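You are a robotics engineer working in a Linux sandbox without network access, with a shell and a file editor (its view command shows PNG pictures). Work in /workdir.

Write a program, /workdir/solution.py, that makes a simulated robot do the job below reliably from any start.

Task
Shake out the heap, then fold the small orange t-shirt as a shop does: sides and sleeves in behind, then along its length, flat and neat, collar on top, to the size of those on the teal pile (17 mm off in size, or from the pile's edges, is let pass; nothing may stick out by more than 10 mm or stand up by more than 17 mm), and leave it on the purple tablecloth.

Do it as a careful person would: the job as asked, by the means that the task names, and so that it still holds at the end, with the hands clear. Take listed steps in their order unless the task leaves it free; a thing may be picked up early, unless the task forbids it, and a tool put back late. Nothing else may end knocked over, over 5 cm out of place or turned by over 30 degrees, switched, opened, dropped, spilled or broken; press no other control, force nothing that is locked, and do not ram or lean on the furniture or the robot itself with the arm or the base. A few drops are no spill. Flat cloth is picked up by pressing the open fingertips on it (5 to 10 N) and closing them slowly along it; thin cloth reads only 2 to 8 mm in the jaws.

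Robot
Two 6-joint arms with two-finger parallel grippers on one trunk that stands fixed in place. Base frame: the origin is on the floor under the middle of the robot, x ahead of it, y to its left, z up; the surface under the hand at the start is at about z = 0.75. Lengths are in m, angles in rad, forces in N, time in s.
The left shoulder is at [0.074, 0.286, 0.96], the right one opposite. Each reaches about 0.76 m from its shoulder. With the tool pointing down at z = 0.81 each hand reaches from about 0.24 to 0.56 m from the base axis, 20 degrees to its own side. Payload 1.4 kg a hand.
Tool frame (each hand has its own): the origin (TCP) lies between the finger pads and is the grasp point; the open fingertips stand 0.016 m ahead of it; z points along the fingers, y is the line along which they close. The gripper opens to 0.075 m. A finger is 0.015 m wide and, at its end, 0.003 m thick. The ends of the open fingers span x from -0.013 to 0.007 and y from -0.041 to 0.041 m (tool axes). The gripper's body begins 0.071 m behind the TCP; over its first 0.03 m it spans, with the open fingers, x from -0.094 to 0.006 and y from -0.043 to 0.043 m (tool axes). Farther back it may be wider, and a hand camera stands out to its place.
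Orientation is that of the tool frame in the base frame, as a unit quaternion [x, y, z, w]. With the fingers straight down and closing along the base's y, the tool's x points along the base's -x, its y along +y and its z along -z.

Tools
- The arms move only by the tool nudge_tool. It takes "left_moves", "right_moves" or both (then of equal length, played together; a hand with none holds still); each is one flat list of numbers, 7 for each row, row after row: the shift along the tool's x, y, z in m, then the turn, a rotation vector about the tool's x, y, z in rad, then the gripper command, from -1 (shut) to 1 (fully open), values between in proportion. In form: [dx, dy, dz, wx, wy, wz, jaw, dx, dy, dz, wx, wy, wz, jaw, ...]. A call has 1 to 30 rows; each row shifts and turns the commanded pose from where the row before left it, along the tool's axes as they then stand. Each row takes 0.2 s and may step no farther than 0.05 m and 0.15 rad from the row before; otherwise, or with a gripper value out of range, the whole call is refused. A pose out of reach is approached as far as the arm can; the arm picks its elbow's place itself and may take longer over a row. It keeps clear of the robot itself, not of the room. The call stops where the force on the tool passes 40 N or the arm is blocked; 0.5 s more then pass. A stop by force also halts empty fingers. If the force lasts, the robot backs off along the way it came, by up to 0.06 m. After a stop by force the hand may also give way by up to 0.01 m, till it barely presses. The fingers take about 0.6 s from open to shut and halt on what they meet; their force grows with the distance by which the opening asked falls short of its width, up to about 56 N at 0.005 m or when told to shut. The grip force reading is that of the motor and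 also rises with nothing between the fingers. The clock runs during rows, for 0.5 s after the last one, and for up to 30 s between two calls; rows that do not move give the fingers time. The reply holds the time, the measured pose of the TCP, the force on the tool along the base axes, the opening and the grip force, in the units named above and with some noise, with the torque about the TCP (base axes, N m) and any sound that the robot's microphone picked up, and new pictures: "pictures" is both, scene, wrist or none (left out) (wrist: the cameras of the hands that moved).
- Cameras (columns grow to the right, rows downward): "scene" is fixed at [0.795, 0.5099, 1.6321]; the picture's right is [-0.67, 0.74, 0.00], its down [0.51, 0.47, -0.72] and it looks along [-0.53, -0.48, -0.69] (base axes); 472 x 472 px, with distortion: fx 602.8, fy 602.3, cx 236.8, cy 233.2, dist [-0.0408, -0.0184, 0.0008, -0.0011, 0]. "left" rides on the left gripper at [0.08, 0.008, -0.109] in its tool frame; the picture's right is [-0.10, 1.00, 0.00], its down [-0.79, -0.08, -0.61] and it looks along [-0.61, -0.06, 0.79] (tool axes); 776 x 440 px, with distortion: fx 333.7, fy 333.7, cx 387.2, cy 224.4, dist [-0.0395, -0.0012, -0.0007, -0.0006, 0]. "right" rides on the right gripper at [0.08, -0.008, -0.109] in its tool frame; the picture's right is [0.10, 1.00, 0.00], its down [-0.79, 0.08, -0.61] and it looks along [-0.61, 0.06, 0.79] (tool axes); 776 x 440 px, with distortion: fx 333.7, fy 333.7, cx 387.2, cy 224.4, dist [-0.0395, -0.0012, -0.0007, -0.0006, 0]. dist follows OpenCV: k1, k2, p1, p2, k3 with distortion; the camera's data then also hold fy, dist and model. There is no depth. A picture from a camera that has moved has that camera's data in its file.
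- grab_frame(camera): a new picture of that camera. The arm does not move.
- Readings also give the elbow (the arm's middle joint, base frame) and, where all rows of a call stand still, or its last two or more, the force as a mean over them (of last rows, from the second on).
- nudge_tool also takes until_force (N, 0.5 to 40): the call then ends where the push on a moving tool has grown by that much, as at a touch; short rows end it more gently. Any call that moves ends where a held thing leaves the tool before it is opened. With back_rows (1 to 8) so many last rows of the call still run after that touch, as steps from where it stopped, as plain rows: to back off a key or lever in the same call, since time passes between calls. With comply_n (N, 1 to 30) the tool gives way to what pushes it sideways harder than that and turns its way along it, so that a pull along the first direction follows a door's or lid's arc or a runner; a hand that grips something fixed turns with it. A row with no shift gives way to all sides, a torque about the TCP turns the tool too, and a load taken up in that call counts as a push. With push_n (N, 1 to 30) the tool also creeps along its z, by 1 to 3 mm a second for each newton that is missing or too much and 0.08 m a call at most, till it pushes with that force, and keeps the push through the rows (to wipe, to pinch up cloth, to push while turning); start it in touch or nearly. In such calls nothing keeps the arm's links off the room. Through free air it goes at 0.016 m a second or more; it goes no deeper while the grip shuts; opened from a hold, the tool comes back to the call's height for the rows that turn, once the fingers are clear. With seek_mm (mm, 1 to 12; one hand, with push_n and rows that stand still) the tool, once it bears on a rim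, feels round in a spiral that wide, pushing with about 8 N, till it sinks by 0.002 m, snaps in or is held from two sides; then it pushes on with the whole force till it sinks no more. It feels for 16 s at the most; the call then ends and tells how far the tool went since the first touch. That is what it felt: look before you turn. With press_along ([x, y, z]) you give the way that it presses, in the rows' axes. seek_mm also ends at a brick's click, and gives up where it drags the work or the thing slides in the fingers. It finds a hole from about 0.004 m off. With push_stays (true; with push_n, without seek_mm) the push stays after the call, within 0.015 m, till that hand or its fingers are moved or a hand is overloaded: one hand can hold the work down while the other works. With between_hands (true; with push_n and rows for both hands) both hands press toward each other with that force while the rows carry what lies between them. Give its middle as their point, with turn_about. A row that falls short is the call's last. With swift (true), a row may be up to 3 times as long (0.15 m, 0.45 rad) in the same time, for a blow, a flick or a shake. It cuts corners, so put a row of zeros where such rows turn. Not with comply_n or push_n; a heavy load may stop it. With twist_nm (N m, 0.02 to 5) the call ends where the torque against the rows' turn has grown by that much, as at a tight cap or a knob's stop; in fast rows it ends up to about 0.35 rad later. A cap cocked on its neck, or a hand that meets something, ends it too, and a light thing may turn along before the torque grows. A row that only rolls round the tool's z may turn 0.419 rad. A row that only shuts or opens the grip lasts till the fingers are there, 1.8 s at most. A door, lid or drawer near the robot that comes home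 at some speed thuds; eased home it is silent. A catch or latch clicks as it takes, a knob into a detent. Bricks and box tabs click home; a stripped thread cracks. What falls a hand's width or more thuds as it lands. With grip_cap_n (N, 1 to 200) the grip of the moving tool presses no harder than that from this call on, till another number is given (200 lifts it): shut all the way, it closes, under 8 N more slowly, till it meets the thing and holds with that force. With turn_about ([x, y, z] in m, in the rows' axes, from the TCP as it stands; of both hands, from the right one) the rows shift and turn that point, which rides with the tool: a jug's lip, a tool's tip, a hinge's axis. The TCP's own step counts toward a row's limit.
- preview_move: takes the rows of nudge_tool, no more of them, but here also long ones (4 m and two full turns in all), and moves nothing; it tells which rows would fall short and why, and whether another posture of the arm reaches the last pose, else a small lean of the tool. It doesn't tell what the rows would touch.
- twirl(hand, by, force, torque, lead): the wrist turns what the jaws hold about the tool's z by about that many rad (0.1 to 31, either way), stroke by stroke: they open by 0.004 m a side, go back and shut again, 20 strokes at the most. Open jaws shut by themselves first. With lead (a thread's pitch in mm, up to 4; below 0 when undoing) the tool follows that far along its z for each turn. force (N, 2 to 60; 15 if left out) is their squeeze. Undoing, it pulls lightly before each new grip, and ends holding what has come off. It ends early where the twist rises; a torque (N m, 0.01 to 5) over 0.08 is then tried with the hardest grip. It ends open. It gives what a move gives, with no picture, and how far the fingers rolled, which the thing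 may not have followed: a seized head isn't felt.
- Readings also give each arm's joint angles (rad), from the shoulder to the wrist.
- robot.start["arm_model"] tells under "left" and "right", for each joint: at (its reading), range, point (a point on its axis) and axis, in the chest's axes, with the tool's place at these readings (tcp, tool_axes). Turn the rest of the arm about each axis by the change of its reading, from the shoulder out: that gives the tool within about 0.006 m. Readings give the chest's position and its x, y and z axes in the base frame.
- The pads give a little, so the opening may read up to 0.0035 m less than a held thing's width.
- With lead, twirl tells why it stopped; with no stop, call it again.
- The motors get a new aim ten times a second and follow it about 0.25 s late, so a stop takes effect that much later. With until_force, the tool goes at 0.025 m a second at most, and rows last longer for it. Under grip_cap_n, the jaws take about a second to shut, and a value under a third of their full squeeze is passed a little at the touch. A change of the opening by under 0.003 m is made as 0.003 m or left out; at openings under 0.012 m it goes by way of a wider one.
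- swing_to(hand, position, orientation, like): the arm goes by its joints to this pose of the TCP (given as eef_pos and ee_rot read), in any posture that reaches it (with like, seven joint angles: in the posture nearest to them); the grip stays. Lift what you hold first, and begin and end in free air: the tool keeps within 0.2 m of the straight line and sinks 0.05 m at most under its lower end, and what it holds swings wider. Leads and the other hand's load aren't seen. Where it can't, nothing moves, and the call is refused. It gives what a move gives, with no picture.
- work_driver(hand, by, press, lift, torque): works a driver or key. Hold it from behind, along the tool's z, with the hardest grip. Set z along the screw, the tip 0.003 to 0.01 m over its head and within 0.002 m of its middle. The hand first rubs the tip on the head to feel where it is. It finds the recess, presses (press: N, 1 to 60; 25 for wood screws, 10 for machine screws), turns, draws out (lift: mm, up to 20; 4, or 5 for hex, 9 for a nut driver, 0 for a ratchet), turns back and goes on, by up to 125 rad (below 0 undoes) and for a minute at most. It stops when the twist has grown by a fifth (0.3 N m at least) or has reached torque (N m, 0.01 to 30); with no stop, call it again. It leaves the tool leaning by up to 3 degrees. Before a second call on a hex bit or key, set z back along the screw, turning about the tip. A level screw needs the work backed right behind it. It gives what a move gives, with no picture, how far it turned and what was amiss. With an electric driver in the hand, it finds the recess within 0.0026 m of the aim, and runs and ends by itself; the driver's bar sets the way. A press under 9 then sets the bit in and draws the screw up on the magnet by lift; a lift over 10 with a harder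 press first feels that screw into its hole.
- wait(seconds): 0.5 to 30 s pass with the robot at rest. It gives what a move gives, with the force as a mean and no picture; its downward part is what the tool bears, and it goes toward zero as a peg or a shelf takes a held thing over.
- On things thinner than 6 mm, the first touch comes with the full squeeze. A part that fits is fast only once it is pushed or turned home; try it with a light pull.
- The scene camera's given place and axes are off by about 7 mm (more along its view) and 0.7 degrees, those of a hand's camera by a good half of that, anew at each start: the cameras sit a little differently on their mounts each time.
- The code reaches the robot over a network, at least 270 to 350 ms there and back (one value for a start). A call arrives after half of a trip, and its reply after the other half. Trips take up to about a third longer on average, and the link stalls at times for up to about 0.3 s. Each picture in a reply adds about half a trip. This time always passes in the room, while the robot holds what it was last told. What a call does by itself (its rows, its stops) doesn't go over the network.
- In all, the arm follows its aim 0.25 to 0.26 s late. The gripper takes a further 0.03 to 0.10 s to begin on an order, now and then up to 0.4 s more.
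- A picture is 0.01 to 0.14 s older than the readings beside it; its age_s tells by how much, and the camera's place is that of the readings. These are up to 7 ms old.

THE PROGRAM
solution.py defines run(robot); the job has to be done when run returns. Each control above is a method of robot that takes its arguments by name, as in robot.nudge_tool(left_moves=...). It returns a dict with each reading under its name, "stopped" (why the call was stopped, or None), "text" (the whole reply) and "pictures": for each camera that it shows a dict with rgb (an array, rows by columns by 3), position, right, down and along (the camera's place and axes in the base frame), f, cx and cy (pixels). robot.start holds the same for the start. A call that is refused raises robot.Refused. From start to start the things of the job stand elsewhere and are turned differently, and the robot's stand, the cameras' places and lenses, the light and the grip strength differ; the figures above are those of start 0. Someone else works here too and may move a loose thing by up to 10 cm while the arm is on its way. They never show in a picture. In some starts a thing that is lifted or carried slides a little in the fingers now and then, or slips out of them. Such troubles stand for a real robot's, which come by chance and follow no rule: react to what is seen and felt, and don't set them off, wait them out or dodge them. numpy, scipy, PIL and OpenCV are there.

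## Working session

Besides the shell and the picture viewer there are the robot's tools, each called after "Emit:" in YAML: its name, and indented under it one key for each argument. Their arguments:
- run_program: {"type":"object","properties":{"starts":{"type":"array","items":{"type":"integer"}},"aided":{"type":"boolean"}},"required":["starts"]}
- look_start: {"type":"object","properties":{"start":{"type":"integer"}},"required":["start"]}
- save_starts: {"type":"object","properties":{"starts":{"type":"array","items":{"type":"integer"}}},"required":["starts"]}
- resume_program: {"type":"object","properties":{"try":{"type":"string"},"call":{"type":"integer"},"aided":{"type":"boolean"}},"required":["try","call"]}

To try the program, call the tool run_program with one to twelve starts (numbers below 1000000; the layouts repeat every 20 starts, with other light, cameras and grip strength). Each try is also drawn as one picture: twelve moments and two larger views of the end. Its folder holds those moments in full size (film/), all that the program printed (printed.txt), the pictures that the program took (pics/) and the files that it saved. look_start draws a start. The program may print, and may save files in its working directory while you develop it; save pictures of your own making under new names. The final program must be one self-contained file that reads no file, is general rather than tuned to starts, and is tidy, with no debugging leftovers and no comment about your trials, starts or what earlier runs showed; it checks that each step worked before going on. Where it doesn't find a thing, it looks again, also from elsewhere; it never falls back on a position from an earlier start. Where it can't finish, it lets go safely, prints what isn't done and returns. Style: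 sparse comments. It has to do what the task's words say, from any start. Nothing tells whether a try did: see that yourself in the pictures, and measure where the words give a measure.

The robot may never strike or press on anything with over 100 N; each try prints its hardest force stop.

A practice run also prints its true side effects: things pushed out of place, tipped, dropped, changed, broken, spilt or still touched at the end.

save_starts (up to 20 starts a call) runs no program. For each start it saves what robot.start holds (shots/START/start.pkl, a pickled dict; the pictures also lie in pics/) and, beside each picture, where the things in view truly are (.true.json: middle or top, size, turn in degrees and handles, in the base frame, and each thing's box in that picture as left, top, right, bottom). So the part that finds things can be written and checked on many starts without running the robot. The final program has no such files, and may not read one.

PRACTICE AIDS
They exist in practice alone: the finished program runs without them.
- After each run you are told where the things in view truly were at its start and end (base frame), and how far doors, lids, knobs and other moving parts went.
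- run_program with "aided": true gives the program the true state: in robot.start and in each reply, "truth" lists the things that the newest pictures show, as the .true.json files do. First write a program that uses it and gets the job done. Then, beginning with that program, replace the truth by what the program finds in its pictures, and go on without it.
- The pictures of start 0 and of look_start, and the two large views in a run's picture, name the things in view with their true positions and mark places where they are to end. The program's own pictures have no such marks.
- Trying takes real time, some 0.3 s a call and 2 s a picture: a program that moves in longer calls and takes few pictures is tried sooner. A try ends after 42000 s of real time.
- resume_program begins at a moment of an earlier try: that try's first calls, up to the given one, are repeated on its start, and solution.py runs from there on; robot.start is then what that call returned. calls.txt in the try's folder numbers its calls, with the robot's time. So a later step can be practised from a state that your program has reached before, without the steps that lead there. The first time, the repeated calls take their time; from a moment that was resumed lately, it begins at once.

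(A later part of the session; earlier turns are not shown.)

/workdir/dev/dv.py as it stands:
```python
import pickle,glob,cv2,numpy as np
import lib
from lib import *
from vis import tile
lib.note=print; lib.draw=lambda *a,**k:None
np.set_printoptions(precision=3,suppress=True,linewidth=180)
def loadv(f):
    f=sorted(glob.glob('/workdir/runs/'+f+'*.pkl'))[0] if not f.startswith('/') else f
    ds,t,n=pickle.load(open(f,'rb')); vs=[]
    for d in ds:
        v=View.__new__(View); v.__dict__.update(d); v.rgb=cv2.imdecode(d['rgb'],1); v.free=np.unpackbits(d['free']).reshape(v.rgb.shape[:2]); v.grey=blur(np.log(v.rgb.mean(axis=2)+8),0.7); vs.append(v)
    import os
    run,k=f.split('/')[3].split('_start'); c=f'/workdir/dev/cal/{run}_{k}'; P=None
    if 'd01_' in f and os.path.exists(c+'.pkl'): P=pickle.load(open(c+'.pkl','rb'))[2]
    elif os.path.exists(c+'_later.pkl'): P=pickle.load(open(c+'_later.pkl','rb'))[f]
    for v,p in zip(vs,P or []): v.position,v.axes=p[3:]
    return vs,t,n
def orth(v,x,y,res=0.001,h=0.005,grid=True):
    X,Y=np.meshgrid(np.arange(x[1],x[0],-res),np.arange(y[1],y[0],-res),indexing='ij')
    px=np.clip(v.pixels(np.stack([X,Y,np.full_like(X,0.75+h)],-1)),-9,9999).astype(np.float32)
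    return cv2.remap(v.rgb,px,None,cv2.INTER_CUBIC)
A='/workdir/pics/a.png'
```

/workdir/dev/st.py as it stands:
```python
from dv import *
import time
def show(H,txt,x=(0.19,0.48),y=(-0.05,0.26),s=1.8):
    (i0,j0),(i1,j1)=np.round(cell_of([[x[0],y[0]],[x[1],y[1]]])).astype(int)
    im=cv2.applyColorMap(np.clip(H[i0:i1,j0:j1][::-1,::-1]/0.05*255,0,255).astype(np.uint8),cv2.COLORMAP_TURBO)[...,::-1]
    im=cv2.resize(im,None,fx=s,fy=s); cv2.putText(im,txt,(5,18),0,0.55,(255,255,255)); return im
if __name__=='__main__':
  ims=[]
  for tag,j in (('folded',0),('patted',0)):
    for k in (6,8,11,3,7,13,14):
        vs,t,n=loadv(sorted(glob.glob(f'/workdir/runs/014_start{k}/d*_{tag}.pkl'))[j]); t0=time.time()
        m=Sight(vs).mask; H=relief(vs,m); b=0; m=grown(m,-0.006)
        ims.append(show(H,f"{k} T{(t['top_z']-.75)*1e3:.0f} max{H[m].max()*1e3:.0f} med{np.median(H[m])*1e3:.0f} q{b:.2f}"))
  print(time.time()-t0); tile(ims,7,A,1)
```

```bash
cd /workdir/dev; cat m_map.py m_shape.py
```

```text
def is_orange(rgb):
    r, g, b = np.moveaxis(blur(rgb, 0.6) + 3, -1, 0)
    core = (r > 1.75 * b) & (g > 1.05 * b) & (r > 1.2 * g)
    return (r > 1.3 * b) & (cv2.dilate(core.astype(np.uint8), np.ones((5, 5))) > 0)


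def is_teal(rgb):
    r, g, b = np.moveaxis(blur(rgb, 0.6) + 3, -1, 0)
    return (g > 1.2 * r) & (b > 1.1 * r) & (g > 0.78 * b) & (b > 0.7 * g)


def survey(views, height=0.006, colour=is_orange):
    """The cells that some view shows in this colour, and those that some view shows as bare tablecloth."""
    seen, bare = np.zeros((2, *GRID.shape[:2]), bool)
    for view in views:
        cloth = colour(view.rgb)
        purple = (cv2.dilate(is_purple(view.rgb).astype(np.uint8), np.ones((7, 7))) > 0) & ~cloth
        seen |= top_down(view, cloth * view.free, height) > 0.5
        bare |= top_down(view, purple * view.free, height) > 0.5
    return seen, bare


def footprint(seen, bare):
    labels, count = ndimage.label(cv2.morphologyEx((seen & ~bare).astype(np.uint8), cv2.MORPH_OPEN, disc(0.002)))
    table = np.zeros(bare.shape, np.uint8)
    if bare.any():
        cv2.fillConvexPoly(table, cv2.convexHull(np.argwhere(bare)[:, ::-1]), 1)
    sizes = np.bincount(labels[grown(table, -0.02)], minlength=count + 2)[1:]
    if sizes.max() * CELL ** 2 < 0.001:
        raise Setback("the shirt is not in view")
    return ndimage.binary_fill_holes(labels == 1 + sizes.argmax())


def relief(views, mask, colour=is_orange):
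    """The cloth's height in each cell: the level at which the views agree on its weave."""
    box = ndimage.find_objects(grown(mask, 0.016).astype(int))[0]
    xy, levels = cv2.resize(GRID[box], None, fx=2, fy=2), np.arange(0, 0.072, 0.002)
    images = [np.dstack([v.grey, v.free, ndimage.binary_fill_holes(colour(v.rgb) | (v.free == 0))]) for v in views]
    costs = []
    for level in levels:
        points = np.dstack([xy, np.full(xy.shape[:2], TABLE + level)])
        total = squares = count = outside = 0
        for view, image in zip(views, images):
            grey, free, cloth = np.moveaxis(view.sample(image, points), -1, 0)
            valid = free * (cloth > 0.99)
            weave = (grey - blur(grey * valid, 6) / (blur(valid, 6) + 1e-4)) * valid
            weave /= np.sqrt(blur(weave ** 2, 6) / (blur(valid, 6) + 1e-3)) + 0.002
            total, squares, count, outside = total + weave, squares + weave ** 2, count + valid, outside + free * (1 - cloth)
        agreement = blur(total ** 2 - squares, 6) / (blur(count * (count - 1), 6) + 2)
        costs.append(mask[box] * cv2.resize(0.15 * outside - agreement, None, fx=0.5, fy=0.5, interpolation=cv2.INTER_AREA))
    steps, smoothed = np.minimum(60 * np.abs(levels[:, None] - levels), 2)[..., None], 0
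    for axis, way in itertools.product((1, 2), (1, -1)):
        path = np.moveaxis(np.array(costs), axis, 0)[::way]
        for i in range(1, len(path)):
            path[i] += (path[i - 1] + steps).min(axis=1) - path[i - 1].min(axis=0)
        smoothed = smoothed + np.moveaxis(path[::way], 0, axis)
    heights = np.zeros(mask.shape)
    heights[box] = ndimage.median_filter(levels[smoothed.argmin(axis=0)] * mask[box], 5)
    return heights


def rectangle(points):
    """Middle, axes and size (shorter side first) of the smallest rectangle around the points."""
    centre, size, angle = cv2.minAreaRect(np.float32(points))
    order = np.argsort(size)
    return np.array(centre), turn(np.radians(angle) * UP)[:2, :2].T[order], np.array(size)[order] + CELL / 2


def pile_size(views):
    """Width and length of the teal shirts; the upper one shows their sides and far end, the lower one the near end."""
    mask = footprint(*survey(views, 0.02, is_teal))
    top = np.median(relief(views, mask, is_teal)[grown(mask, -0.03)])
    upper, lower = (footprint(*survey(views, height, is_teal)) for height in (top - 0.007, 0.01))
    _, axes, size = rectangle(outline(upper))
    return np.array([size[0], np.ptp(outline(upper & lower) @ axes[1]) + CELL / 2])


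class Corner:
    """A tip of the outline, the way it points, and the share of cloth around it."""

    def __init__(self, tip, outward, fullness=0.5, bite=0.017, skew=0.0):
        self.tip, self.outward, self.fullness = tip, outward, fullness
        self.grip, self.yaw = tip - bite * outward, heading(outward) + skew


def corners(mask):
    edge = outline(mask)
    fullness = sum(lookup(cv2.filter2D(mask.astype(np.float32), -1, disc(r) / disc(r).sum()), edge) for r in (0.016, 0.036)) / 2
    cloth, found = GRID[mask], []
    for i in np.argsort(fullness):
        if fullness[i] < 0.46 and all(np.linalg.norm(edge[i] - c.tip) > 0.035 for c in found):
            near = cloth[np.linalg.norm(cloth - edge[i], axis=1) < 0.036]
            found.append(Corner(edge[i], unit(edge[i] - near.mean(axis=0)), fullness[i]))
    return found


class Sight:
    """What a set of views shows: the shirt's footprint, its tips, and the room beside other things."""

    def __init__(self, views):
        self.views = views
        seen, bare = survey(views)
        self.mask = footprint(seen, bare)
        self.tips, self.middle, self.border = corners(self.mask), middle(self.mask), outline(self.mask)
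        others = ~(seen | bare | self.mask) & (GRID[..., 0] > 0.3)
        self.room = CELL * ndimage.distance_transform_edt(1 - cv2.morphologyEx(others.astype(np.uint8), cv2.MORPH_OPEN, disc(0.012)))
        self.printed = np.sum(grown(self.mask, -0.02) & ~seen) * CELL ** 2 > 0.0006


def local_shift(mask, view, point):
    """How far the cloth around a point lies from where the mask has it, and how well it then agrees."""
    seen, bare = survey([view])
    i, j = np.round(cell_of(point)).astype(int) + 50
    patch = np.pad(seen.astype(np.float32) - bare, 50)[i - 22:i + 23, j - 22:j + 23] * disc(0.044)
    around = np.pad(2 * mask.astype(np.float32) - 1, 50)[i - 32:i + 33, j - 32:j + 33]
    shifts = CELL * (10 - np.moveaxis(np.indices((21, 21)), 0, -1))
    scores = cv2.matchTemplate(around, patch, cv2.TM_CCORR) / max(np.abs(patch).sum(), 400) - np.linalg.norm(shifts, axis=2)
    return shifts.reshape(-1, 2)[scores.argmax()], scores.max() * (np.sum(patch > 0) > 100)


# Half of a child's t-shirt, from the hem to the collar, measured from the middle of the neck.
HALF = np.array([[0.155, -0.42], [0.159, -0.181], [0.195, -0.19], [0.25, -0.105], [0.2, -0.069], [0.135, -0.038],
                 [0.061, -0.003], [0.052, 0.008], [0.028, -0.004]])
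HEM, CUFF, SLEEVE = HALF[0], HALF[2:4].mean(axis=0), HALF[3]


def dense(polygon, step=0.006):
    return np.concatenate([np.linspace(a, b, 1 + int(np.linalg.norm(b - a) / step), endpoint=False)
                           for a, b in zip(polygon, np.roll(polygon, -1, axis=0))])


PATTERN = dense(np.r_[HALF, HALF[::-1] * [-1, 1]])
FULL_AREA = cv2.contourArea(np.float32(PATTERN / CELL))


def on_hem(offset):
    return np.array([offset, HEM[1]])


def on_shoulder(offset):
    return np.array([offset, np.interp(abs(offset), *HALF[6:2:-1].T)])


def filled(polygons):
    canvas = np.zeros(GRID.shape[:2], np.uint8)
    for polygon in polygons:
        cv2.fillPoly(canvas, [np.round(16 * cell_of(polygon)[:, ::-1]).astype(np.int32)], 1, shift=4)
    return canvas.view(bool)


class Lie:
    """The pattern as it lies on the table: (x, y, angle), and (angle, offset) of one crease if it is doubled over."""

    def __init__(self, shape, values, mask=None):
        self.shape, self.values = shape, np.array(values, float)
        self.axes = turn(values[2] * UP)[:2, :2].T
        self.creased = len(values) > 3
        self.normal, self.offset = (turn(values[3] * UP)[:2, 0], values[4]) if self.creased else (np.zeros(2), 1)
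        if mask is not None:
            own = self.silhouette()
            self.match = np.count_nonzero(own & mask) / np.count_nonzero(own | mask)

    def beyond(self, points):
        return (points @ self.normal - self.offset)[..., None]

    def place(self, points):
        points = np.asarray(points, float)
        return self.values[:2] + (points - 2 * np.maximum(self.beyond(points), 0) * self.normal) @ self.axes

    def silhouette(self):
        limits = (np.maximum, np.minimum)[:1 + self.creased]
        return filled([self.place(self.shape - limit(self.beyond(self.shape), 0) * self.normal) for limit in limits])

    def refined(self, mask):
        steps = np.diag([0.015, 0.015, 0.08, 0.08, 0.015][:len(self.values)])
        best = minimize(lambda v: -Lie(self.shape, v, mask).match, self.values, method="Nelder-Mead",
                        options={"initial_simplex": [self.values, *(self.values + steps)], "xatol": 5e-4, "fatol": 5e-4})
        return Lie(self.shape, best.x, mask)

    def around(self, point, radius, mask):
        """The lie shifted and turned so that its outline fits best near this point of the pattern."""
        depth = CELL * blur(ndimage.distance_transform_edt(mask) - ndimage.distance_transform_edt(~mask) + 0.5 - mask, 1)
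        outer = lookup(grown(self.silhouette(), -0.006), self.place(self.shape)) < 0.5
        near, pivot = self.shape[outer & (np.linalg.norm(self.shape - point, axis=1) < radius)], self.place(point)

        def moved(change):
            origin = pivot + change[:2] + turn(10 * change[2] * UP)[:2, :2] @ (self.values[:2] - pivot)
            return Lie(self.shape, [*origin, self.values[2] + 10 * change[2], *self.values[3:]])

        return moved(least_squares(lambda c: np.r_[lookup(depth, moved(c).place(near)), 0.15 * c], np.zeros(3),
                                   loss="soft_l1", f_scale=0.003, x_scale=0.01).x)

    def doubled(self, point, slack):
        facing = point - 2 * self.beyond(point) * self.normal
        inside = cv2.pointPolygonTest(self.shape.astype(np.float32), tuple(facing), True)
        return np.linalg.norm(facing - point) > slack and inside > -0.025

    def way(self, point, direction):
        return unit(self.place(point) - self.place(point - 0.005 * np.asarray(direction)))

    def free_edge(self, point, outward, border):
        """The spot of the outline that is this point of the pattern's edge, if no other layer lies there."""
        outward, offsets = self.way(point, outward), border - self.place(point)
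        near = offsets[(np.abs(offsets @ across(outward)) < CELL) & (np.abs(offsets @ outward) < 0.035)]
        if self.doubled(point, 0.02) or not len(near):
            return None
        return Corner(self.place(point) + np.max(near @ outward) * outward, outward)

    def free_corner(self, point, tips):
        """The tip of the outline that is this corner of the pattern, if no other layer lies there."""
        if self.doubled(point, 0.09):
            return None
        near = [c for c in tips if np.linalg.norm(c.tip - self.place(point)) < 0.055]
        return min(near, key=lambda c: np.linalg.norm(c.tip - self.place(point)) + 0.15 * c.fullness, default=None)


def fit_lie(mask, shape=PATTERN, crease=(), angles=np.radians(range(0, 360, 15))):
    centre = middle(Lie(shape, [0.5, 0.1, 0, *crease]).silhouette()) - [0.5, 0.1]
    tries = [Lie(shape, [*(middle(mask) - turn(a * UP)[:2, :2] @ centre), a, *crease], mask) for a in angles]
    return max((lie.refined(mask) for lie in sorted(tries, key=lambda lie: -lie.match)[:2]), key=lambda lie: lie.match)


def recognise(mask):
    lies = [fit_lie(mask)]
    for a, b in ((SLEEVE, SLEEVE), (HEM, SLEEVE), (SLEEVE, HEM)):
        normal = unit(across(a - b * [-1, 1]))
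        lies.append(fit_lie(mask, crease=(heading(normal), normal @ a)))
    lies += [fit_lie(mask, crease=(angle, offset)) for angle in (0, np.pi) for offset in (0.1, 0.17)]
    return max(lies, key=lambda lie: lie.match - 0.04 * lie.creased)


def edge_between(border, a, b, band=0.025):
    """The two points moved sideways onto the straight line that fits the outline between them."""
    along, length = unit(b - a), np.linalg.norm(b - a)
    t, off = ((border - a) @ np.array([along, across(along)]).T).T
    near = (t > 0.01) & (t < length - 0.01) & (np.abs(off) < band)
    if near.sum() < 0.3 * length / CELL:
        raise Setback("an edge of the shirt is not where it should be")
    share, off = t[near] / length, off[near]
    ends = least_squares(lambda e: e[0] + (e[1] - e[0]) * share - off, [np.median(off)] * 2, loss="soft_l1", f_scale=0.001).x
    return np.array([a, b]) + np.outer(ends, across(along))
```

```bash
cd /workdir/dev; cat m_open.py; cat devtools.py fake.py t1.py ed.py
```

```text
WIDE_ENDS = np.array([[0.245, 0.03], [0.28, -0.43]])
YAW_RANGE = {"left": (-1.8, 1.0), "right": (-1.6, 1.6)}
SLEEVE_END, SHOULDER_END, TO_HEM = np.array([0.235, -0.35]), np.array([0.245, -0.235]), np.array([0.0, 1.0])


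def easiest(choices):
    effort, *choice = min(choices, key=lambda c: c[0], default=(np.inf,))
    return choice if effort < np.inf else None


class Opener(Hands):
    """Gets the shirt from a heap to lying on its face, collar to the right, the near side folded in."""

    def __init__(self, robot):
        super().__init__(robot)
        self.tried = []
        self.width = None

    def facing_out(self, hand, xy, z):
        return at(xy, z), grip_frame(heading(np.subtract(xy[:2], self.rig.arms[hand].base)))

    def pick_up(self, targets, later=None, heaped=False):
        self.tried += [c.tip for c in targets.values()]
        self.take(targets, later, heaped)
        self.lift(dict.fromkeys(targets, 0.04 * UP))
        self.tried = []

    def effort(self, targets):
        """How awkward these grips are; those that have just failed count for more."""
        failures = max(sum(np.linalg.norm(c.tip - tip) < 0.025 for tip in self.tried) for c in targets.values())
        return self.plan_grips(targets)[0] + 3 * failures if failures < 2 else np.inf

    def shake_out(self, preferred):
        """Shakes the shirt from one corner, takes the end that hung lowest as well, and spreads it between the two."""
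        rated = [(c.fullness - np.linalg.norm(c.tip - self.sight.middle) - 0.3 * (c in preferred) + 0.03 * self.effort({h: c})
                  + 0.1 * (h == "left"), h, c) for c in self.sight.tips[:8] for h in HANDS]
        rating, hand, corner = min(rated, key=lambda r: r[0], default=(np.inf, None, None))
        if rating == np.inf:
            self.tried = []
            raise Setback("no corner of the shirt can be gripped")
        other = OTHER[hand]
        self.rig.swing({other: np.r_[-1.0, OVERVIEW[other][1:]]})
        self.pick_up({hand: corner}, heaped=True)
        top, end = {"left": ((0.44, -0.14), (0.31, 0.2)), "right": ((0.38, 0.06), (0.33, -0.33))}[hand]
        self.carry({hand: [self.facing_out(hand, (self.rig.aim[hand][0][:2] + top) / 2, 1.08), self.facing_out(hand, top, 1.3)]})
        self.shake(0.08)
        self.carry({hand: [self.facing_out(hand, top, 1.26), (at(end, 0.88), grip_frame(SIDE[hand] * 0.9))]}, 0.04)
        self.sight, along = Sight(self.look([other])), unit(np.subtract(top, end))
        tails = sorted(self.sight.tips, key=lambda c: 0.25 * c.fullness - (c.tip - end) @ along)[:3]
        tail = next((c for c in tails if self.effort({other: c}) < np.inf), None)
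        draw("tail", self.sight.views, self.sight.tips, [tail] if tail else [])  # DEV
        if tail is None:
            raise Setback("the shirt's other end is out of reach")
        self.pick_up({other: tail})
        self.spread()

    def untwisted(self):
        """The hands' rotations once the cloth between them runs from right to left."""
        turned = wrap(np.pi / 2 - heading(self.rig.aim["left"][0] - self.rig.aim["right"][0]))
        return {h: grip_frame(np.clip(yaw_of(self.rig.aim[h][1]) + turned, *YAW_RANGE[h])) for h in HANDS}

    def spread(self):
        centre, line, rots = WIDE_ENDS.mean(axis=0), unit(WIDE_ENDS[0] - WIDE_ENDS[1]), self.untwisted()
        self.carry({h: [(at(centre + [0.12, 0] + SIDE[h] * min(self.span(), 0.43) / 2 * line, 1.05), rots[h])] for h in HANDS})
        span = self.stretch()
        note("span", round(span, 3))  # DEV
        self.lay({h: centre + SIDE[h] * span / 2 * line for h in HANDS}, rots, 0.33)

    def lay(self, ends, rots, depth, dragged=False):
        """Shakes the hanging shirt, swings it forward and draws it back over the table."""
        rig = self.rig
        rots = {h: rig.reachable(h, at(ends[h], TOUCH), rots[h]) for h in HANDS}
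        forward, top = unit(across(ends["right"] - ends["left"])), depth + 0.04
        far = max(d for d in np.arange(0.2, depth + 0.13, 0.01)
                  if all(np.linalg.norm(at(ends[h] + d * forward, TOUCH + top) - rig.arms[h].points[1]) < 0.72 for h in HANDS))
        raised = {h: rig.reachable(h, at(ends[h] + far * forward, TOUCH + top), rots[h]) for h in HANDS}

        def through(*stations):
            return {h: [(at(ends[h] + ahead * forward, TOUCH + height), rot[h]) for ahead, height, rot in stations] for h in HANDS}

        self.carry(through((0.15, 0.2, rots), (far - 0.17, top + 0.04, raised)))
        self.shake(0.07)
        note("  hang", round(self.span(), 3), round(np.linalg.norm(ends["left"] - ends["right"]), 3))  # DEV
        if dragged:
            self.carry(through((far - 0.03, top, raised), (far, depth - 0.015, raised)), 0.035)
            self.carry(through((far - 0.1, depth - 0.13, rots), (depth - 0.12, depth - 0.165, rots), (0.06, 0.04, rots),
                               (0, 0.008, rots)))
        else:
            self.carry(through((far, top, raised), (0.07, 0.04, rots), (0, 0.008, rots)))
        self.let_go(through((0, 0.088, rots)), 0.03)

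    def lay_lengthwise(self, targets, points):
        """Hangs the shirt from a shoulder and the hem, and lays it on its other face."""
        span = np.linalg.norm(points[0] - points[1]) - 0.026
        right = SHOULDER_END if abs(points[0][0]) < 0.13 else SLEEVE_END
        ends = {"left": right + span * TO_HEM, "right": right}
        square = unit(targets["left"].tip - targets["right"].tip) @ TO_HEM > 0.9
        self.pick_up(targets, lambda hand, _, rot: [(at(ends[hand], TOUCH), rot)] if square else [])
        note("lengthwise", np.ravel(points), round(span, 3), round(self.span(), 3))  # DEV
        self.lay(ends, self.untwisted(), 0.255 + abs(points[0][0]), square)

    def lengthwise_grips(self, lie, shoulder_offset, hem_offset):
        """Pairs of a shoulder and the hem below it: effort, grips, and their points in the pattern."""
        sight = self.sight
        for side in (1, -1):
            top, hem = on_shoulder(side * shoulder_offset), on_hem(side * hem_offset)
            high = lie.around(on_shoulder(top[0] - 0.06 * side), 0.14, sight.mask).free_edge(top, (0, 1), sight.border)
            low = lie.around(HEM * [side, 1], 0.09, sight.mask).free_edge(hem, (0, -1), sight.border)
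            if hem_offset > 0.13 and (not low or lie.beyond(hem) > -0.04):
                hem = HEM * [side, 1]
                low = lie.free_corner(hem, sight.tips)
            if high and low and across(high.tip - low.tip) @ (low.tip - sight.middle) > 0:
                targets = {"left": low, "right": high}
                yield self.effort(targets), targets, (top, hem)

    def diagonal_grips(self, lie):
        tips = self.sight.tips
        for side in (1, -1):
            targets = {"left": lie.free_corner(HEM * [side, 1], tips), "right": lie.free_corner(SLEEVE * [-side, 1], tips)}
            if all(targets.values()) and abs(lie.beyond(HEM * [side, 1])) > 0.06:
                yield self.effort(targets), targets

    def side_line(self, lie, offset):
        return lie.values[:2] + np.array([[offset, HEM[1]], [offset, -0.03]]) @ lie.axes

    def near_edge(self, lie):
        return edge_between(self.sight.border, *self.side_line(lie, np.sign(lie.normal[0]) * self.width / 2), 0.04)

    def flaw(self, lie):
        """How far the first side's fold is from its place, and the rest from smooth; up to 1 is neat."""
        sight, far, edge = self.sight, [-np.sign(lie.normal[0]), 1], self.near_edge(lie)
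        outward = unit(across(edge[1] - edge[0]))
        neck = (lie.around(np.zeros(2), 0.11, sight.mask).values[:2] - edge[0]) @ outward
        side = (edge_between(sight.border, *lie.place(HALF[:2] * far), 0.03) - edge[0]) @ outward
        body = filled([lie.place(np.array([[0, -0.4], [0.135, -0.4], [0.135, -0.06], [0.09, -0.06], [0.09, -0.21], [0, -0.21]]) * far)])
        heights = relief(sight.views, sight.mask)[body]
        ridge = np.percentile(heights, 95) - np.percentile(heights, 20)
        note("flaw", "neck %.3f" % neck, side - neck, np.percentile(heights, [20, 50, 95, 100]))  # DEV
        return max(abs(neck - self.width / 2) / 0.015, np.abs(side - neck - 0.161).max() / 0.02, ridge / 0.017)

    def open_out(self, views=None):
        creased, lays = False, np.inf
        for turn_number in range(OPT["rounds"]):
            patience = 1 + max(0, turn_number - OPT["patient"]) / 8
            try:
                self.put_down()
                self.sight = Sight(views or self.look())
                lie = recognise(self.sight.mask)
                note("look", round(lie.match, 3), "creased", lie.creased, "print", self.sight.printed, "open", SPY[0].shirt["lies_open"], round(self.sight.mask.sum() / FULL_AREA, 2), lie.values)  # DEV
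                draw("look", self.sight.views, self.sight.tips, polys=[lie.place(PATTERN)])  # DEV
                if creased and abs(lie.normal[0]) > 0.98 and lie.match > 0.92 and not self.sight.printed:
                    self.sight = Sight(self.sight.views + self.look_closely(self.sight.middle, 0.18))
                    draw("laid", self.sight.views)  # DEV
                    lie = lie.refined(self.sight.mask)
                    if self.flaw(lie) < patience:
                        return lie
                creased = False
                known = lays < np.inf and lie.match > 0.84
                lies_open = known and self.sight.printed and self.sight.mask.sum() / FULL_AREA > 1 - 0.125 * patience
                folding = lies_open and easiest(self.lengthwise_grips(lie, self.width / 2 + 0.016, self.width / 2 + 0.009))
                turning = known and lays < 5 and not folding and easiest(self.lengthwise_grips(lie, 0.165, 0.14))
                diagonal = known and lays < 5 and not folding and not turning and easiest(self.diagonal_grips(lie))
                if folding or turning:
                    self.lay_lengthwise(*(folding or turning))
                    creased, lays = bool(folding), lays + 1
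                elif diagonal:
                    self.pick_up(*diagonal)
                    self.spread()
                    lays += 1
                else:
                    if not views:
                        self.sight = Sight(self.sight.views + self.look_closely(self.sight.middle))
                    self.shake_out([lie.free_corner(SLEEVE * [s, 1], self.sight.tips) for s in (1, -1) if lie.match > 0.78])
                    lays = 0
            except Setback as setback:
                note("SETBACK", setback)  # DEV
                creased = False
            views = None
        raise Setback("the shirt would not lie open")


import os, pickle, time, traceback, json
np.set_printoptions(precision=3, suppress=True, linewidth=200)
_LOG = open('log.txt', 'a', buffering=1)
def log(*a): print(*a, file=_LOG)
class Spy:
    def __init__(s, robot):
        s.r = robot; s.start = dict(robot.start); s.Refused = robot.Refused; s.n = 0; s.t0 = time.time(); s.rec = []; s.shirt = None; s.tag = ''
        if 'arm_model' not in s.start:
            s.start['arm_model'] = pickle.load(open('/workdir/shots/0/start.pkl', 'rb'))['arm_model']
        s.see(s.start)
    def see(s, r):
        for t in r.get('truth') or []:
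            if 'orange' in t['name']: s.shirt = t; return t
    def __getattr__(s, name):
        def f(**k):
            r = getattr(s.r, name)(**k); s.n += 1; t = s.see(r)
            o = f"#{s.n} [{time.time()-s.t0:5.0f}|{r.get('time',0):6.1f}] {name[:5]} {s.tag} " + ' '.join(f"{a}={len(b)//7 if a.endswith('moves') else b}" for a, b in k.items())
            for h in HANDS:
                if h + '_moves' in k and h + '_eef_pos' in r: o += f" | {h[0]} {np.array(r[h+'_eef_pos'])} F={r[h+'_wrist_force']} w={r[h+'_width']*1000:.1f} g={r[h+'_grip_force']}"
            extra = [l for l in r['text'].split('\n') if not l.startswith(('left_', 'right_', 'chest', 'time', 'left joints', 'right joints'))]
            log(o, *extra)
            if t and name == 'grab_frame': log('      truth', t['own_corners'], t.get('neck'), t['lies_open'], t['top_z'])
            s.rec.append((s.n, name, k, s.tag, {a: ({c: {x: y for x, y in p.items() if x != 'rgb'} for c, p in b.items()} if a == 'pictures' else b) for a, b in r.items()}))
            return r
        return f
    def save(s): pickle.dump(s.rec, open('rec.pkl', 'wb'))
def layout(robot):
    p = (robot.start['pictures'].get('scene') or robot.grab_frame(camera='scene')['pictures']['scene'])['position']
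    return int(np.argmin([np.linalg.norm(p - json.load(open(f'/workdir/shots/{i}/pics/000_scene.json'))['position']) for i in range(20)]))
cv2.setNumThreads(1)
note = log
SPY = []; _DN = [0]
def draw(tag, views, a=(), b=(), polys=()):
    _DN[0] += 1; name = f'd{_DN[0]:02d}_{tag}'; t = SPY[0].shirt if SPY else None
    if 'hover' not in tag: pickle.dump(([dict(v.__dict__, flex=None, grey=None, free=np.packbits(v.free), rgb=cv2.imencode('.png', v.rgb)[1]) for v in views], t, SPY[0].n), open(name + '.pkl', 'wb'))
    im = top_down(views[0], views[0].rgb, 0.006).astype(np.uint8)
    px = lambda p: tuple(int(round(x)) for x in cell_of(np.array(p))[::-1])
    for cs, col in ((a, (255, 255, 255)), (b, (0, 255, 0))):
        for c in cs: cv2.line(im, px(c.tip), px(c.tip + 0.025 * c.outward), col)
    for P in polys: cv2.polylines(im, [np.array([px(p) for p in P])], True, (0, 255, 255))
    im = np.ascontiguousarray(im[::-1, ::-1])
    if t:
        for k, p in zip('ABSTn', t['own_corners'] + [t['neck']]):
            u, v = px(p); cv2.putText(im, k, (im.shape[1] - u - 4, im.shape[0] - v + 4), 0, 0.4, (0, 0, 0))
    cv2.putText(im, f'{os.path.basename(os.getcwd())} {name} #{SPY[0].n}', (60, 70), 0, 0.5, (255, 255, 255))
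    cv2.imwrite(name + '.png', im[..., ::-1]); log('   ->', name)
def dev_run(robot, body):
    k = layout(robot) if robot.start['time'] == 0 else -1
    robot = Spy(robot); SPY.append(robot); log(os.getcwd(), k)
    try: body(robot, k)
    except Exception: log(traceback.format_exc())
    finally: robot.save(); log('END cpu', round(time.process_time()))
def save_cal(w): pickle.dump({h: w.rig.flex[h].values for h in HANDS}, open('cal.pkl', 'wb'))
def load_cal(w, run):
    for h, v in pickle.load(open(f'/workdir/runs/{run}/cal.pkl', 'rb')).items():
        w.rig.flex[h].values = v; w.rig.arms[h].limits = w.rig.arms[h].limits + v[:6, None]
    w.rig.take_readings(HANDS); save_cal(w)
def snap(tag, rig, hands=HANDS):
    _DN[0] += 1
    for h in hands: cv2.imwrite(f's{_DN[0]:02d}_{tag}_{h}.png', np.asarray(rig.robot.grab_frame(camera=h)['pictures'][h]['rgb'], np.uint8)[..., ::-1])
# kinematic stand-in for the robot, to catch refused rows and unreachable poses offline
import pickle,numpy as np
from scipy.spatial.transform import Rotation as Rot
import lib
lib.note=lambda *a:None; lib.draw=lambda *a,**k:None
class Fake:
    Refused=ValueError
    def __init__(s,n=0,verbose=True):
        s.start=pickle.load(open(f'/workdir/shots/{n}/start.pkl','rb')); s.s=dict(s.start); s.v=verbose
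        s.arms={h:lib.Arm(s.start['arm_model'][h],s.start['chest position']) for h in lib.HANDS}
    def grab_frame(s,camera): return s.start
    def nudge_tool(s,**k):
        d=dict(s.s); P={h:(np.array(d[h+'_eef_pos']),Rot.from_quat(d[h+'_ee_rot']).as_matrix()) for h in lib.HANDS}
        rows={h:np.reshape(k[h+'_moves'],(-1,7)) for h in lib.HANDS if h+'_moves' in k}; n=len(list(rows.values())[0]); m=3 if k.get('swift') else 1; warn=set(); gap=1; cam=1
        for i in range(n):
            for h,r in rows.items():
                r=r[i]; assert np.linalg.norm(r[:3])<=0.05*m and np.linalg.norm(r[3:6])<=0.15*m and abs(r[6])<=1
                p,R=P[h]; P[h]=p,R=p+R@r[:3],R@lib.turn(r[3:6]); d[h+'_width']=max(0.002,(r[6]+1)*0.0375)
                if not s.arms[h].reaches(p,R,0): warn.add(h+' REACH')
                if lib.body_gap(p,R)<0.01: warn.add(h+' MOUNT')
                cam=min(cam,(p+R@[0.08,0,-0.109])[2]-0.75)
            gap=min(gap,lib.gap_between(*(lib.Rig.balls(s,h,*P[h]) for h in P)))
        for h in rows:
            p,R=P[h]; d[h+'_eef_pos']=p; d[h+'_ee_rot']=Rot.from_matrix(R).as_quat(); d[h+'_joint angles']=np.insert(s.arms[h].solve(p,R)[0],2,0)
        d['time']+=n*0.2+0.9; s.s=d
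        if s.v or warn or gap<0.02 or cam<0.04: print(n,*[f"{h[0]}{P[h][0].round(2)} z{P[h][1][:,2].round(1)} x{P[h][1][:,0].round(1)}" for h in rows],'gap %.2f cam %.2f'%(gap,cam),*warn)
        return d
from fake import *
from lib import *
import time,sys,os
np.set_printoptions(suppress=True,precision=3)
src=open(os.environ.get('E','e10.py')).read(); draw=lambda *a,**k:None; note=lib.note=print; lib.snap=save_cal=draw
class S: shirt=dict(lies_open=0,neck=[0,0,1],top_z=0,corners=np.random.rand(4,3))
SPY=lib.SPY=[S]; exec(src); options(int(sys.argv[1])); OPT.update(eval('dict(%s)'%sys.argv[2])); options=draw
lib.calibrate=lambda *a:1; lib.register=draw; lib.local_shift=lambda *a:(np.zeros(2),1); pile_size=lib.pile_size=lambda v:np.array([0.192,0.231])
lib.relief=lambda v,m:m*(0.022+0.02*np.exp(-np.sum((GRID-[0.26,0.15])**2,2)/0.0006))
tri=lambda *p:filled([np.array(p)])
clip=lambda a,b:np.c_[np.clip(PATTERN[:,0],a,b),PATTERN[:,1]]
L=Lie(PATTERN,[0.33,-0.27,np.pi,0,0.097]).silhouette(); W=Lie(PATTERN,[0.41,-0.42,np.pi+0.08,-0.08,0.18]).silhouette()
M=[tri([0.33,0.24],[0.3,0.08],[0.44,0.1]),tri([0.3,-0.2],[0.4,-0.2],[0.38,0.12]),Lie(PATTERN,[0.14,-0.215,np.pi/2+0.08,np.pi/2,-0.115]).silhouette(),np.load('diag.npy'),W.copy(),W,L,L,
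 Lie(clip(-0.093,0.093),[0.328,-0.27,np.pi]).silhouette()]+[tri([0.235,-0.05],[0.42,-0.05],[0.425,0.18],[0.235,0.18])]*9
lib.survey=lambda *a:np.zeros((2,400,540),bool)
class Sight:
    def __init__(s,views):
        s.views=views; s.mask=M.pop(0); s.tips,s.middle,s.border=corners(s.mask),middle(s.mask),outline(s.mask); s.room=np.ones(s.mask.shape); s.printed=s.mask is W or len(M)<9
lib.Sight=Sight
Folder.stretch=lambda s:0.47
body(Fake(verbose=len(sys.argv)>3),0)
print(time.process_time())
def sub(f,a,b):
    s=open(f).read(); assert s.count(a)==1,(f,a,s.count(a)); open(f,'w').write(s.replace(a,b))
def span(f,a,b,new):
    s=open(f).read(); i=s.index(a); j=s.index(b,i+1) if b else len(s); open(f,'w').write(s[:i]+new+s[j:])
```

```bash
cd /workdir/dev; cat t_col.py; cat v5.py; cat t_sum.py; cat t_h.py; ls ../runs | tail -14; tail -30 ../runs/017_start26/calls.txt | cut -c1-200; tail -30 ../runs/017_start26/log.txt | cut -c1-200
```

```text
from dv import *
import sys
for f in sorted(glob.glob('/workdir/runs/01[67]_start*/d*_packet.pkl')):
    vs,t,n=loadv(f); S=Sight(vs); c,axes,size=rectangle(S.border); o=np.argsort(np.abs(axes[:,1])); axes=axes[o]*np.sign(np.diag(axes[o]))[:,None]; size=size[o]
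    top=PATTERN[np.linalg.norm(PATTERN,axis=1)<0.08]
    lie=Lie(PATTERN,[*(c+(size[1]/2-0.011)*axes[1]),heading(axes[0])]).around(np.zeros(2),0.08,S.mask)
    d=np.array([cv2.pointPolygonTest(np.float32(S.border*1000),tuple(p*1000),True) for p in lie.place(top)])
    k=f.split('/')[3]
    if k!=globals().get('last'): print('\n'+k.replace('start',''),end=': '); last=k
    print(f"z{t['neck'][2]*1000-750:.0f} L{size[1]*1000:.0f} rms{np.sqrt(np.mean(d**2)):.1f} mx{np.abs(d).max():.0f} u{(lie.values[:2]-c)@axes[0]*1000:.0f} a{np.degrees(lie.values[2]-heading(axes[0])):.0f}",end=' | ')
from st import *
import sys
run,tag,j=sys.argv[1],sys.argv[2],int(sys.argv[3]); ims=[]; X=(0.2,float(sys.argv[4])); Y=(float(sys.argv[5]),0.245); r=float(sys.argv[6])
for d in sorted(glob.glob(f'/workdir/runs/{run}_start*'),key=lambda s:int(s.split('start')[1])):
    fs=sorted(glob.glob(d+f'/d*_{tag}.pkl'))
    if not fs or (len(sys.argv)>8 and d.split('start')[1] not in sys.argv[8].split(',')): continue
    vs,t,n=loadv(fs[j]); S=Sight(vs); H=relief(vs,S.mask)
    xx,yy=np.meshgrid(np.arange(X[1],X[0],-r),np.arange(Y[1],Y[0],-r),indexing='ij'); xy=np.dstack([xx,yy]); h=lookup(blur(H,1),xy); P=np.dstack([xy,TABLE+h]); tot=w=0
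    for v in vs[2:]:
        d_=v.position-P; k=v.sample(cv2.erode(np.pad(v.free[1:-1,1:-1],1),np.ones((9,9))),P)*(d_[...,2]/np.linalg.norm(d_,axis=2))**60; c=v.sample(v.rgb,P); m=(k>0)&(h>0.003)
        if m.any(): tot=tot+k[...,None]*c*np.array([215,125,60])/np.median(c[m],axis=0); w=w+k[...,None]
    im=np.clip(tot/(w+1e-30),0,255).astype(np.uint8); cv2.putText(im,d.split('start')[-1]+(' %.3f'%t['top_z'] if t else ''),(5,15),0,0.5,(255,255,255))
    hm=cv2.applyColorMap(np.clip(h/0.05*255,0,255).astype(np.uint8),cv2.COLORMAP_TURBO)[...,::-1]
    ims.append(np.concatenate([im,hm],0))
tile(ims,int(sys.argv[7]),A,1)
import sys,glob,re
run=sys.argv[1]; keys=sys.argv[2].split(',') if len(sys.argv)>2 else []
for d in sorted(glob.glob(f'/workdir/runs/{run}_start*'),key=lambda s:int(s.split('start')[1])):
    o=d.split('start')[1]+':'; n=0; P=[]
    def fl():
        global o,P
        for l in P[:1]+P[1:][-1:]: o+='\n      '+l[7:]
        P=[]
    for l in open(d+'/log.txt').read().split('\n'):
        if l.startswith('OPT'): fl(); O=eval(l[4:]); o+='\n  '+str([O.get(k) for k in keys]); n=0
        if l.startswith('look'): n+=1
        if l.startswith('flaw'): o+=f' @{n}'+l[9:].split(']')[0]+']'
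        if l.startswith('edges'): o+=' W'+l[l.index('widths')+7:].split(']')[0]+']'
        if l.startswith('strip'): o+=' '+l
        if l.startswith('packet'): P.append(l)
        if l.startswith('SETBACK') or 'Error' in l or 'Setback:' in l: o+=' !'+l[8:75]
    fl(); print(o.replace('0.','.').replace(':\n ',':',1))
from dv import *
import sys,re
ims=[]
for f in sorted(glob.glob(f'/workdir/runs/{sys.argv[1]}_start*/d*_fold.pkl'),key=lambda s:(int(s.split('start')[1].split('/')[0]),s)):
    d,name=f.rsplit('/',1); prev=[g for g in sorted(glob.glob(d+'/d*_laid.pkl')) if g<f][-1]
    v0,t0,_=loadv(prev); vs,t,_=loadv(f); txt=open(d+'/log.txt').read().split('-> '+name[:-4])[0]
    o=eval(re.findall(r'^OPT (.*)',txt,re.M)[-1]); hv=re.findall(r'hover right.*(yaw.*)',txt)[-1]
    a,b=np.array(t0['own_corners']),np.array(t['own_corners']); i=2+a[2:,0].argmax(); j=a[:2,0].argmax()
    S=Sight(vs); H=relief(vs,S.mask); hump=H[(GRID[...,0]>0.38)&(GRID[...,1]<-0.2)].max()
    print(d.split('start')[1],o['spare'],o['droop'],re.findall(r'flaw neck (\S+)',txt)[-1],re.findall(r'  widths (.*)',txt)[-1],hv,'hump %.3f'%hump,'tip from neck',(a[i]-t0['neck'])[:2],(b[i]-t['neck'])[:2],'hem',(a[j]-t0['neck'])[:2],(b[j]-t['neck'])[:2])
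    im=np.concatenate([orth(v0[5],(0.33,0.6),(-0.3,-0.04),0.0011,0.008),orth(vs[5],(0.22,0.46),(-0.3,-0.04),0.0011,0.015)]); cv2.putText(im,d.split('start')[1]+' %.3f'%hump,(5,15),0,0.5,(255,255,255)); ims.append(im)
tile(ims,7,A,1)
016_start8
016_start9
017_start0
017_start1
017_start12
017_start15
017_start16
017_start17
017_start18
017_start19
017_start23
017_start24
017_start26
017_start34
110 263.9 s grab_frame
111 264.5 s grab_frame
112 266.5 s nudge_tool
113 268.2 s nudge_tool
114 271.4 s nudge_tool
115 272.6 s nudge_tool
116 277.1 s nudge_tool
117 278.3 s nudge_tool
118 280.8 s nudge_tool
119 286.5 s nudge_tool
120 286.8 s grab_frame
121 287.4 s grab_frame
122 289.1 s nudge_tool
123 289.4 s grab_frame
124 290.0 s grab_frame
125 297.2 s nudge_tool
126 299.5 s nudge_tool
127 299.8 s grab_frame
128 300.4 s grab_frame
129 309.0 s nudge_tool
130 309.3 s grab_frame
131 309.9 s grab_frame
132 311.8 s nudge_tool
133 313.4 s nudge_tool
134 321.2 s nudge_tool
135 322.5 s nudge_tool
136 327.4 s nudge_tool
137 328.3 s nudge_tool
138 329.6 s nudge_tool
139 330.6 s nudge_tool

During handling of the above exception, another exception occurred:

Traceback (most recent call last):
  File "solution.py", line 1295, in dev_run
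    try: body(robot, k)
         ~~~~^^^^^^^^^^
  File "solution.py", line 1317, in body
    except Setback as e: note('SETBACK outer',e); w.put_down()
                                                  ~~~~~~~~~~^^
  File "solution.py", line 920, in put_down
    self.let_go()
    ~~~~~~~~~~~^^
  File "solution.py", line 908, in let_go
    self.rise(self.holding)
    ~~~~~~~~~^^^^^^^^^^^^^^
  File "solution.py", line 899, in rise
    self.rig.move({h: [(at(p, np.clip(TOUCH + 0.15, p[2], p[2] + 0.08)), rot)] for h, (p, rot) in aims.items()}, 0.02)
    ~~~~~~~~~~~~~^^^^^^^^^^^^^^^^^^^^^^^^^^^^^^^^^^^^^^^^^^^^^^^^^^^^^^^^^^^^^^^^^^^^^^^^^^^^^^^^^^^^^^^^^^^^^^^^^^^^^
  File "solution.py", line 477, in move
    self.follow(tracks, step, jaws, **options)
    ~~~~~~~~~~~^^^^^^^^^^^^^^^^^^^^^^^^^^^^^^^
  File "solution.py", line 466, in follow
    self.play({h: [(*pose, jaws[h]) for pose in path[1:]] for h, path in paths.items()}, **options)
    ~~~~~~~~~^^^^^^^^^^^^^^^^^^^^^^^^^^^^^^^^^^^^^^^^^^^^^^^^^^^^^^^^^^^^^^^^^^^^^^^^^^^^^^^^^^^^^^
  File "solution.py", line 409, in play
    raise Setback(trouble)
<run_path>.Setback: stopped in row 1 (left hand): the arm was blocked (arm near the other arm); the commanded pose is now the measured one

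END cpu 42
```

```bash
cd /workdir/dev; python3 v5.py 017 packet -1 0.47 -0.065 0.0011 5; cp ../pics/a.png ../pics/b.png; python3 v5.py 016 packet -1 0.47 -0.065 0.0011 6; python3 t_sum.py 017 spare,droop,top_rest; cat dv.py st.py
```

```text
0: [.012, .085, .038] @5 .091 [.165 .155] strip .795 W[.18  .175]
      [.189 .203] out .004 hem .008 fill .943 up .023 med .030 .816 .78
      [.193 .209] out .005 hem .008 fill .944 up .017 med .024 .787 .78
  [.018, .085, .038] @6 .096 [.15 .16] strip .78 W[.178 .174]
      [.187 .241] out .005 hem .018 fill .908 up .019 med .028 .791 .754
      [.193 .247] out .004 hem .018 fill .906 up .009 med .022 .781 .753
1: [.018, .085, .038] @9 .084 [.181 .167] strip .795 W[.17  .178]
      [.189 .185] out .003 hem .000 fill .940 up .033 med .034 .808 .786
      [.189 .191] out .003 hem .000 fill .954 up .019 med .026 .807 .781
12: [.012, .072, .038] @7 .092 [.161 .146] strip .789 W[.16  .162] !outer the shirt is out of reach
  [.012, .072, .038] @5 .084 [.128 .16 ] @7 .080 [.136 .145] !outer the shirt would not lie open
15: [.012, .072, .038] @5 .088 [.162 .16 ] strip .792 W[.169 .164] !outer stopped in row 28 (left hand): the arm was blocked (arm near 
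  [.018, .085, .038] @6 .095 [.166 .155] strip .783 W[.174 .173]
      [.187 .206] out .003 hem .014 fill .903 up .029 med .028 .809 .782
      [.188 .231] out .003 hem .029 fill .870 up .011 med .022 .784 .771
16: [.018, .085, .038] @10 .087 [.17  .166] strip .775 W[.175 .181]
      [.189 .195] out .004 hem .003 fill .946 up .031 med .030 .815 .783
      [.193 .234] out .004 hem .015 fill .904 up .005 med .022 .778 .752
17: [.012, .085, .038] @5 .090 [.147 .159] strip .784 W[.165 .17 ]
      [.185 .207] out .008 hem .000 fill .875 up .031 med .030 .808 .779
      [.185 .241] out .003 hem .018 fill .918 up .009 med .022 .782 .752
  [.012, .072, .046] @6 .094 [.158 .163] strip .792 !outer the sides did not stay folded in
18: [.012, .072, .046] @5 .092 [.172 .161] strip .792 !outer the sides did not stay folded in
  [.018, .072, .046] !stopped in row 3 (left hand): the held thing left the tool; the com @8 .089 [.162 .164] strip .777 W[.169 .175]
      [.178 .204] out .002 hem .013 fill .907 up .031 med .028 .806 .784
      [.181 .219] out .005 hem .000 fill .891 up .013 med .022 .805 .779
19: [.018, .072, .046] !the right hand has lost the cloth @10 .090 [.155 .149] strip .781 W[.173 .183]
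      [.194 .242] out .004 hem .036 fill .897 up .021 med .022 .797 .752
      [.2   .242] out .004 hem .030 fill .898 up .010 med .020 .782 .752
23: [.018, .085, .038] !stopped in row 3 (left hand): the held thing left the tool; the com @9 .081 [.166 .171] strip .776 W[.168 .173]
      [.19  .237] out .004 hem .021 fill .906 up .013 med .024 .786 .752
      [.193 .239] out .006 hem .018 fill .902 up .008 med .020 .779 .752
  [.012, .085, .038] !outer the shirt would not lie open
24: [.012, .085, .038] @5 .090 [.171 .15 ] strip .779 W[.168 .167]
      [.18  .195] out .003 hem .019 fill .902 up .039 med .034 .812 .793
      [.186 .223] out .004 hem .036 fill .855 up .013 med .026 .784 .779
  [.018, .085, .038] !outer the shirt would not lie open
26: [.012, .072, .046] @5 .088 [.161 .162] strip .78 W[.168 .167] !outer stopped in row 1 (left hand): the arm was blocked (arm near t !h>.Setback: stopped in row 1 (left hand): the arm was blocked (arm  !h>.Setback: stopped in row 1 (left hand): the arm was blocked (arm 
34: [.012, .085, .038] @5 .077 [.159 .154] strip .784 W[.188 .189]
      [.2   .195] out .004 hem .006 fill .942 up .021 med .026 .798 .771
      [.203 .228] out .004 hem .027 fill .876 up .007 med .022 .781 .756
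  [.012, .072, .046] @7 .087 [.169 .166] strip .778 W[.16  .177]
      [.193 .211] out .007 hem .016 fill .877 up .037 med .030 .812 .786
      [.195 .243] out .007 hem .019 fill .898 up .007 med .022 .779 .752
import pickle,glob,cv2,numpy as np
import lib
from lib import *
from vis import tile
lib.note=print; lib.draw=lambda *a,**k:None
np.set_printoptions(precision=3,suppress=True,linewidth=180)
def loadv(f):
    f=sorted(glob.glob('/workdir/runs/'+f+'*.pkl'))[0] if not f.startswith('/') else f
    ds,t,n=pickle.load(open(f,'rb')); vs=[]
    for d in ds:
        v=View.__new__(View); v.__dict__.update(d); v.rgb=cv2.imdecode(d['rgb'],1); v.free=np.unpackbits(d['free']).reshape(v.rgb.shape[:2]); v.grey=blur(np.log(v.rgb.mean(axis=2)+8),0.7); vs.append(v)
    import os
    run,k=f.split('/')[3].split('_start'); c=f'/workdir/dev/cal/{run}_{k}'; P=None
    if 'd01_' in f and os.path.exists(c+'.pkl'): P=pickle.load(open(c+'.pkl','rb'))[2]
    elif os.path.exists(c+'_later.pkl'): P=pickle.load(open(c+'_later.pkl','rb'))[f]
    for v,p in zip(vs,P or []): v.position,v.axes=p[3:]
    return vs,t,n
def orth(v,x,y,res=0.001,h=0.005,grid=True):
    X,Y=np.meshgrid(np.arange(x[1],x[0],-res),np.arange(y[1],y[0],-res),indexing='ij')
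    px=np.clip(v.pixels(np.stack([X,Y,np.full_like(X,0.75+h)],-1)),-9,9999).astype(np.float32)
    return cv2.remap(v.rgb,px,None,cv2.INTER_CUBIC)
A='/workdir/pics/a.png'
from dv import *
import time
def show(H,txt,x=(0.19,0.48),y=(-0.05,0.26),s=1.8):
    (i0,j0),(i1,j1)=np.round(cell_of([[x[0],y[0]],[x[1],y[1]]])).astype(int)
    im=cv2.applyColorMap(np.clip(H[i0:i1,j0:j1][::-1,::-1]/0.05*255,0,255).astype(np.uint8),cv2.COLORMAP_TURBO)[...,::-1]
    im=cv2.resize(im,None,fx=s,fy=s); cv2.putText(im,txt,(5,18),0,0.55,(255,255,255)); return im
if __name__=='__main__':
  ims=[]
  for tag,j in (('folded',0),('patted',0)):
    for k in (6,8,11,3,7,13,14):
        vs,t,n=loadv(sorted(glob.glob(f'/workdir/runs/014_start{k}/d*_{tag}.pkl'))[j]); t0=time.time()
        m=Sight(vs).mask; H=relief(vs,m); b=0; m=grown(m,-0.006)
        ims.append(show(H,f"{k} T{(t['top_z']-.75)*1e3:.0f} max{H[m].max()*1e3:.0f} med{np.median(H[m])*1e3:.0f} q{b:.2f}"))
  print(time.time()-t0); tile(ims,7,A,1)
```

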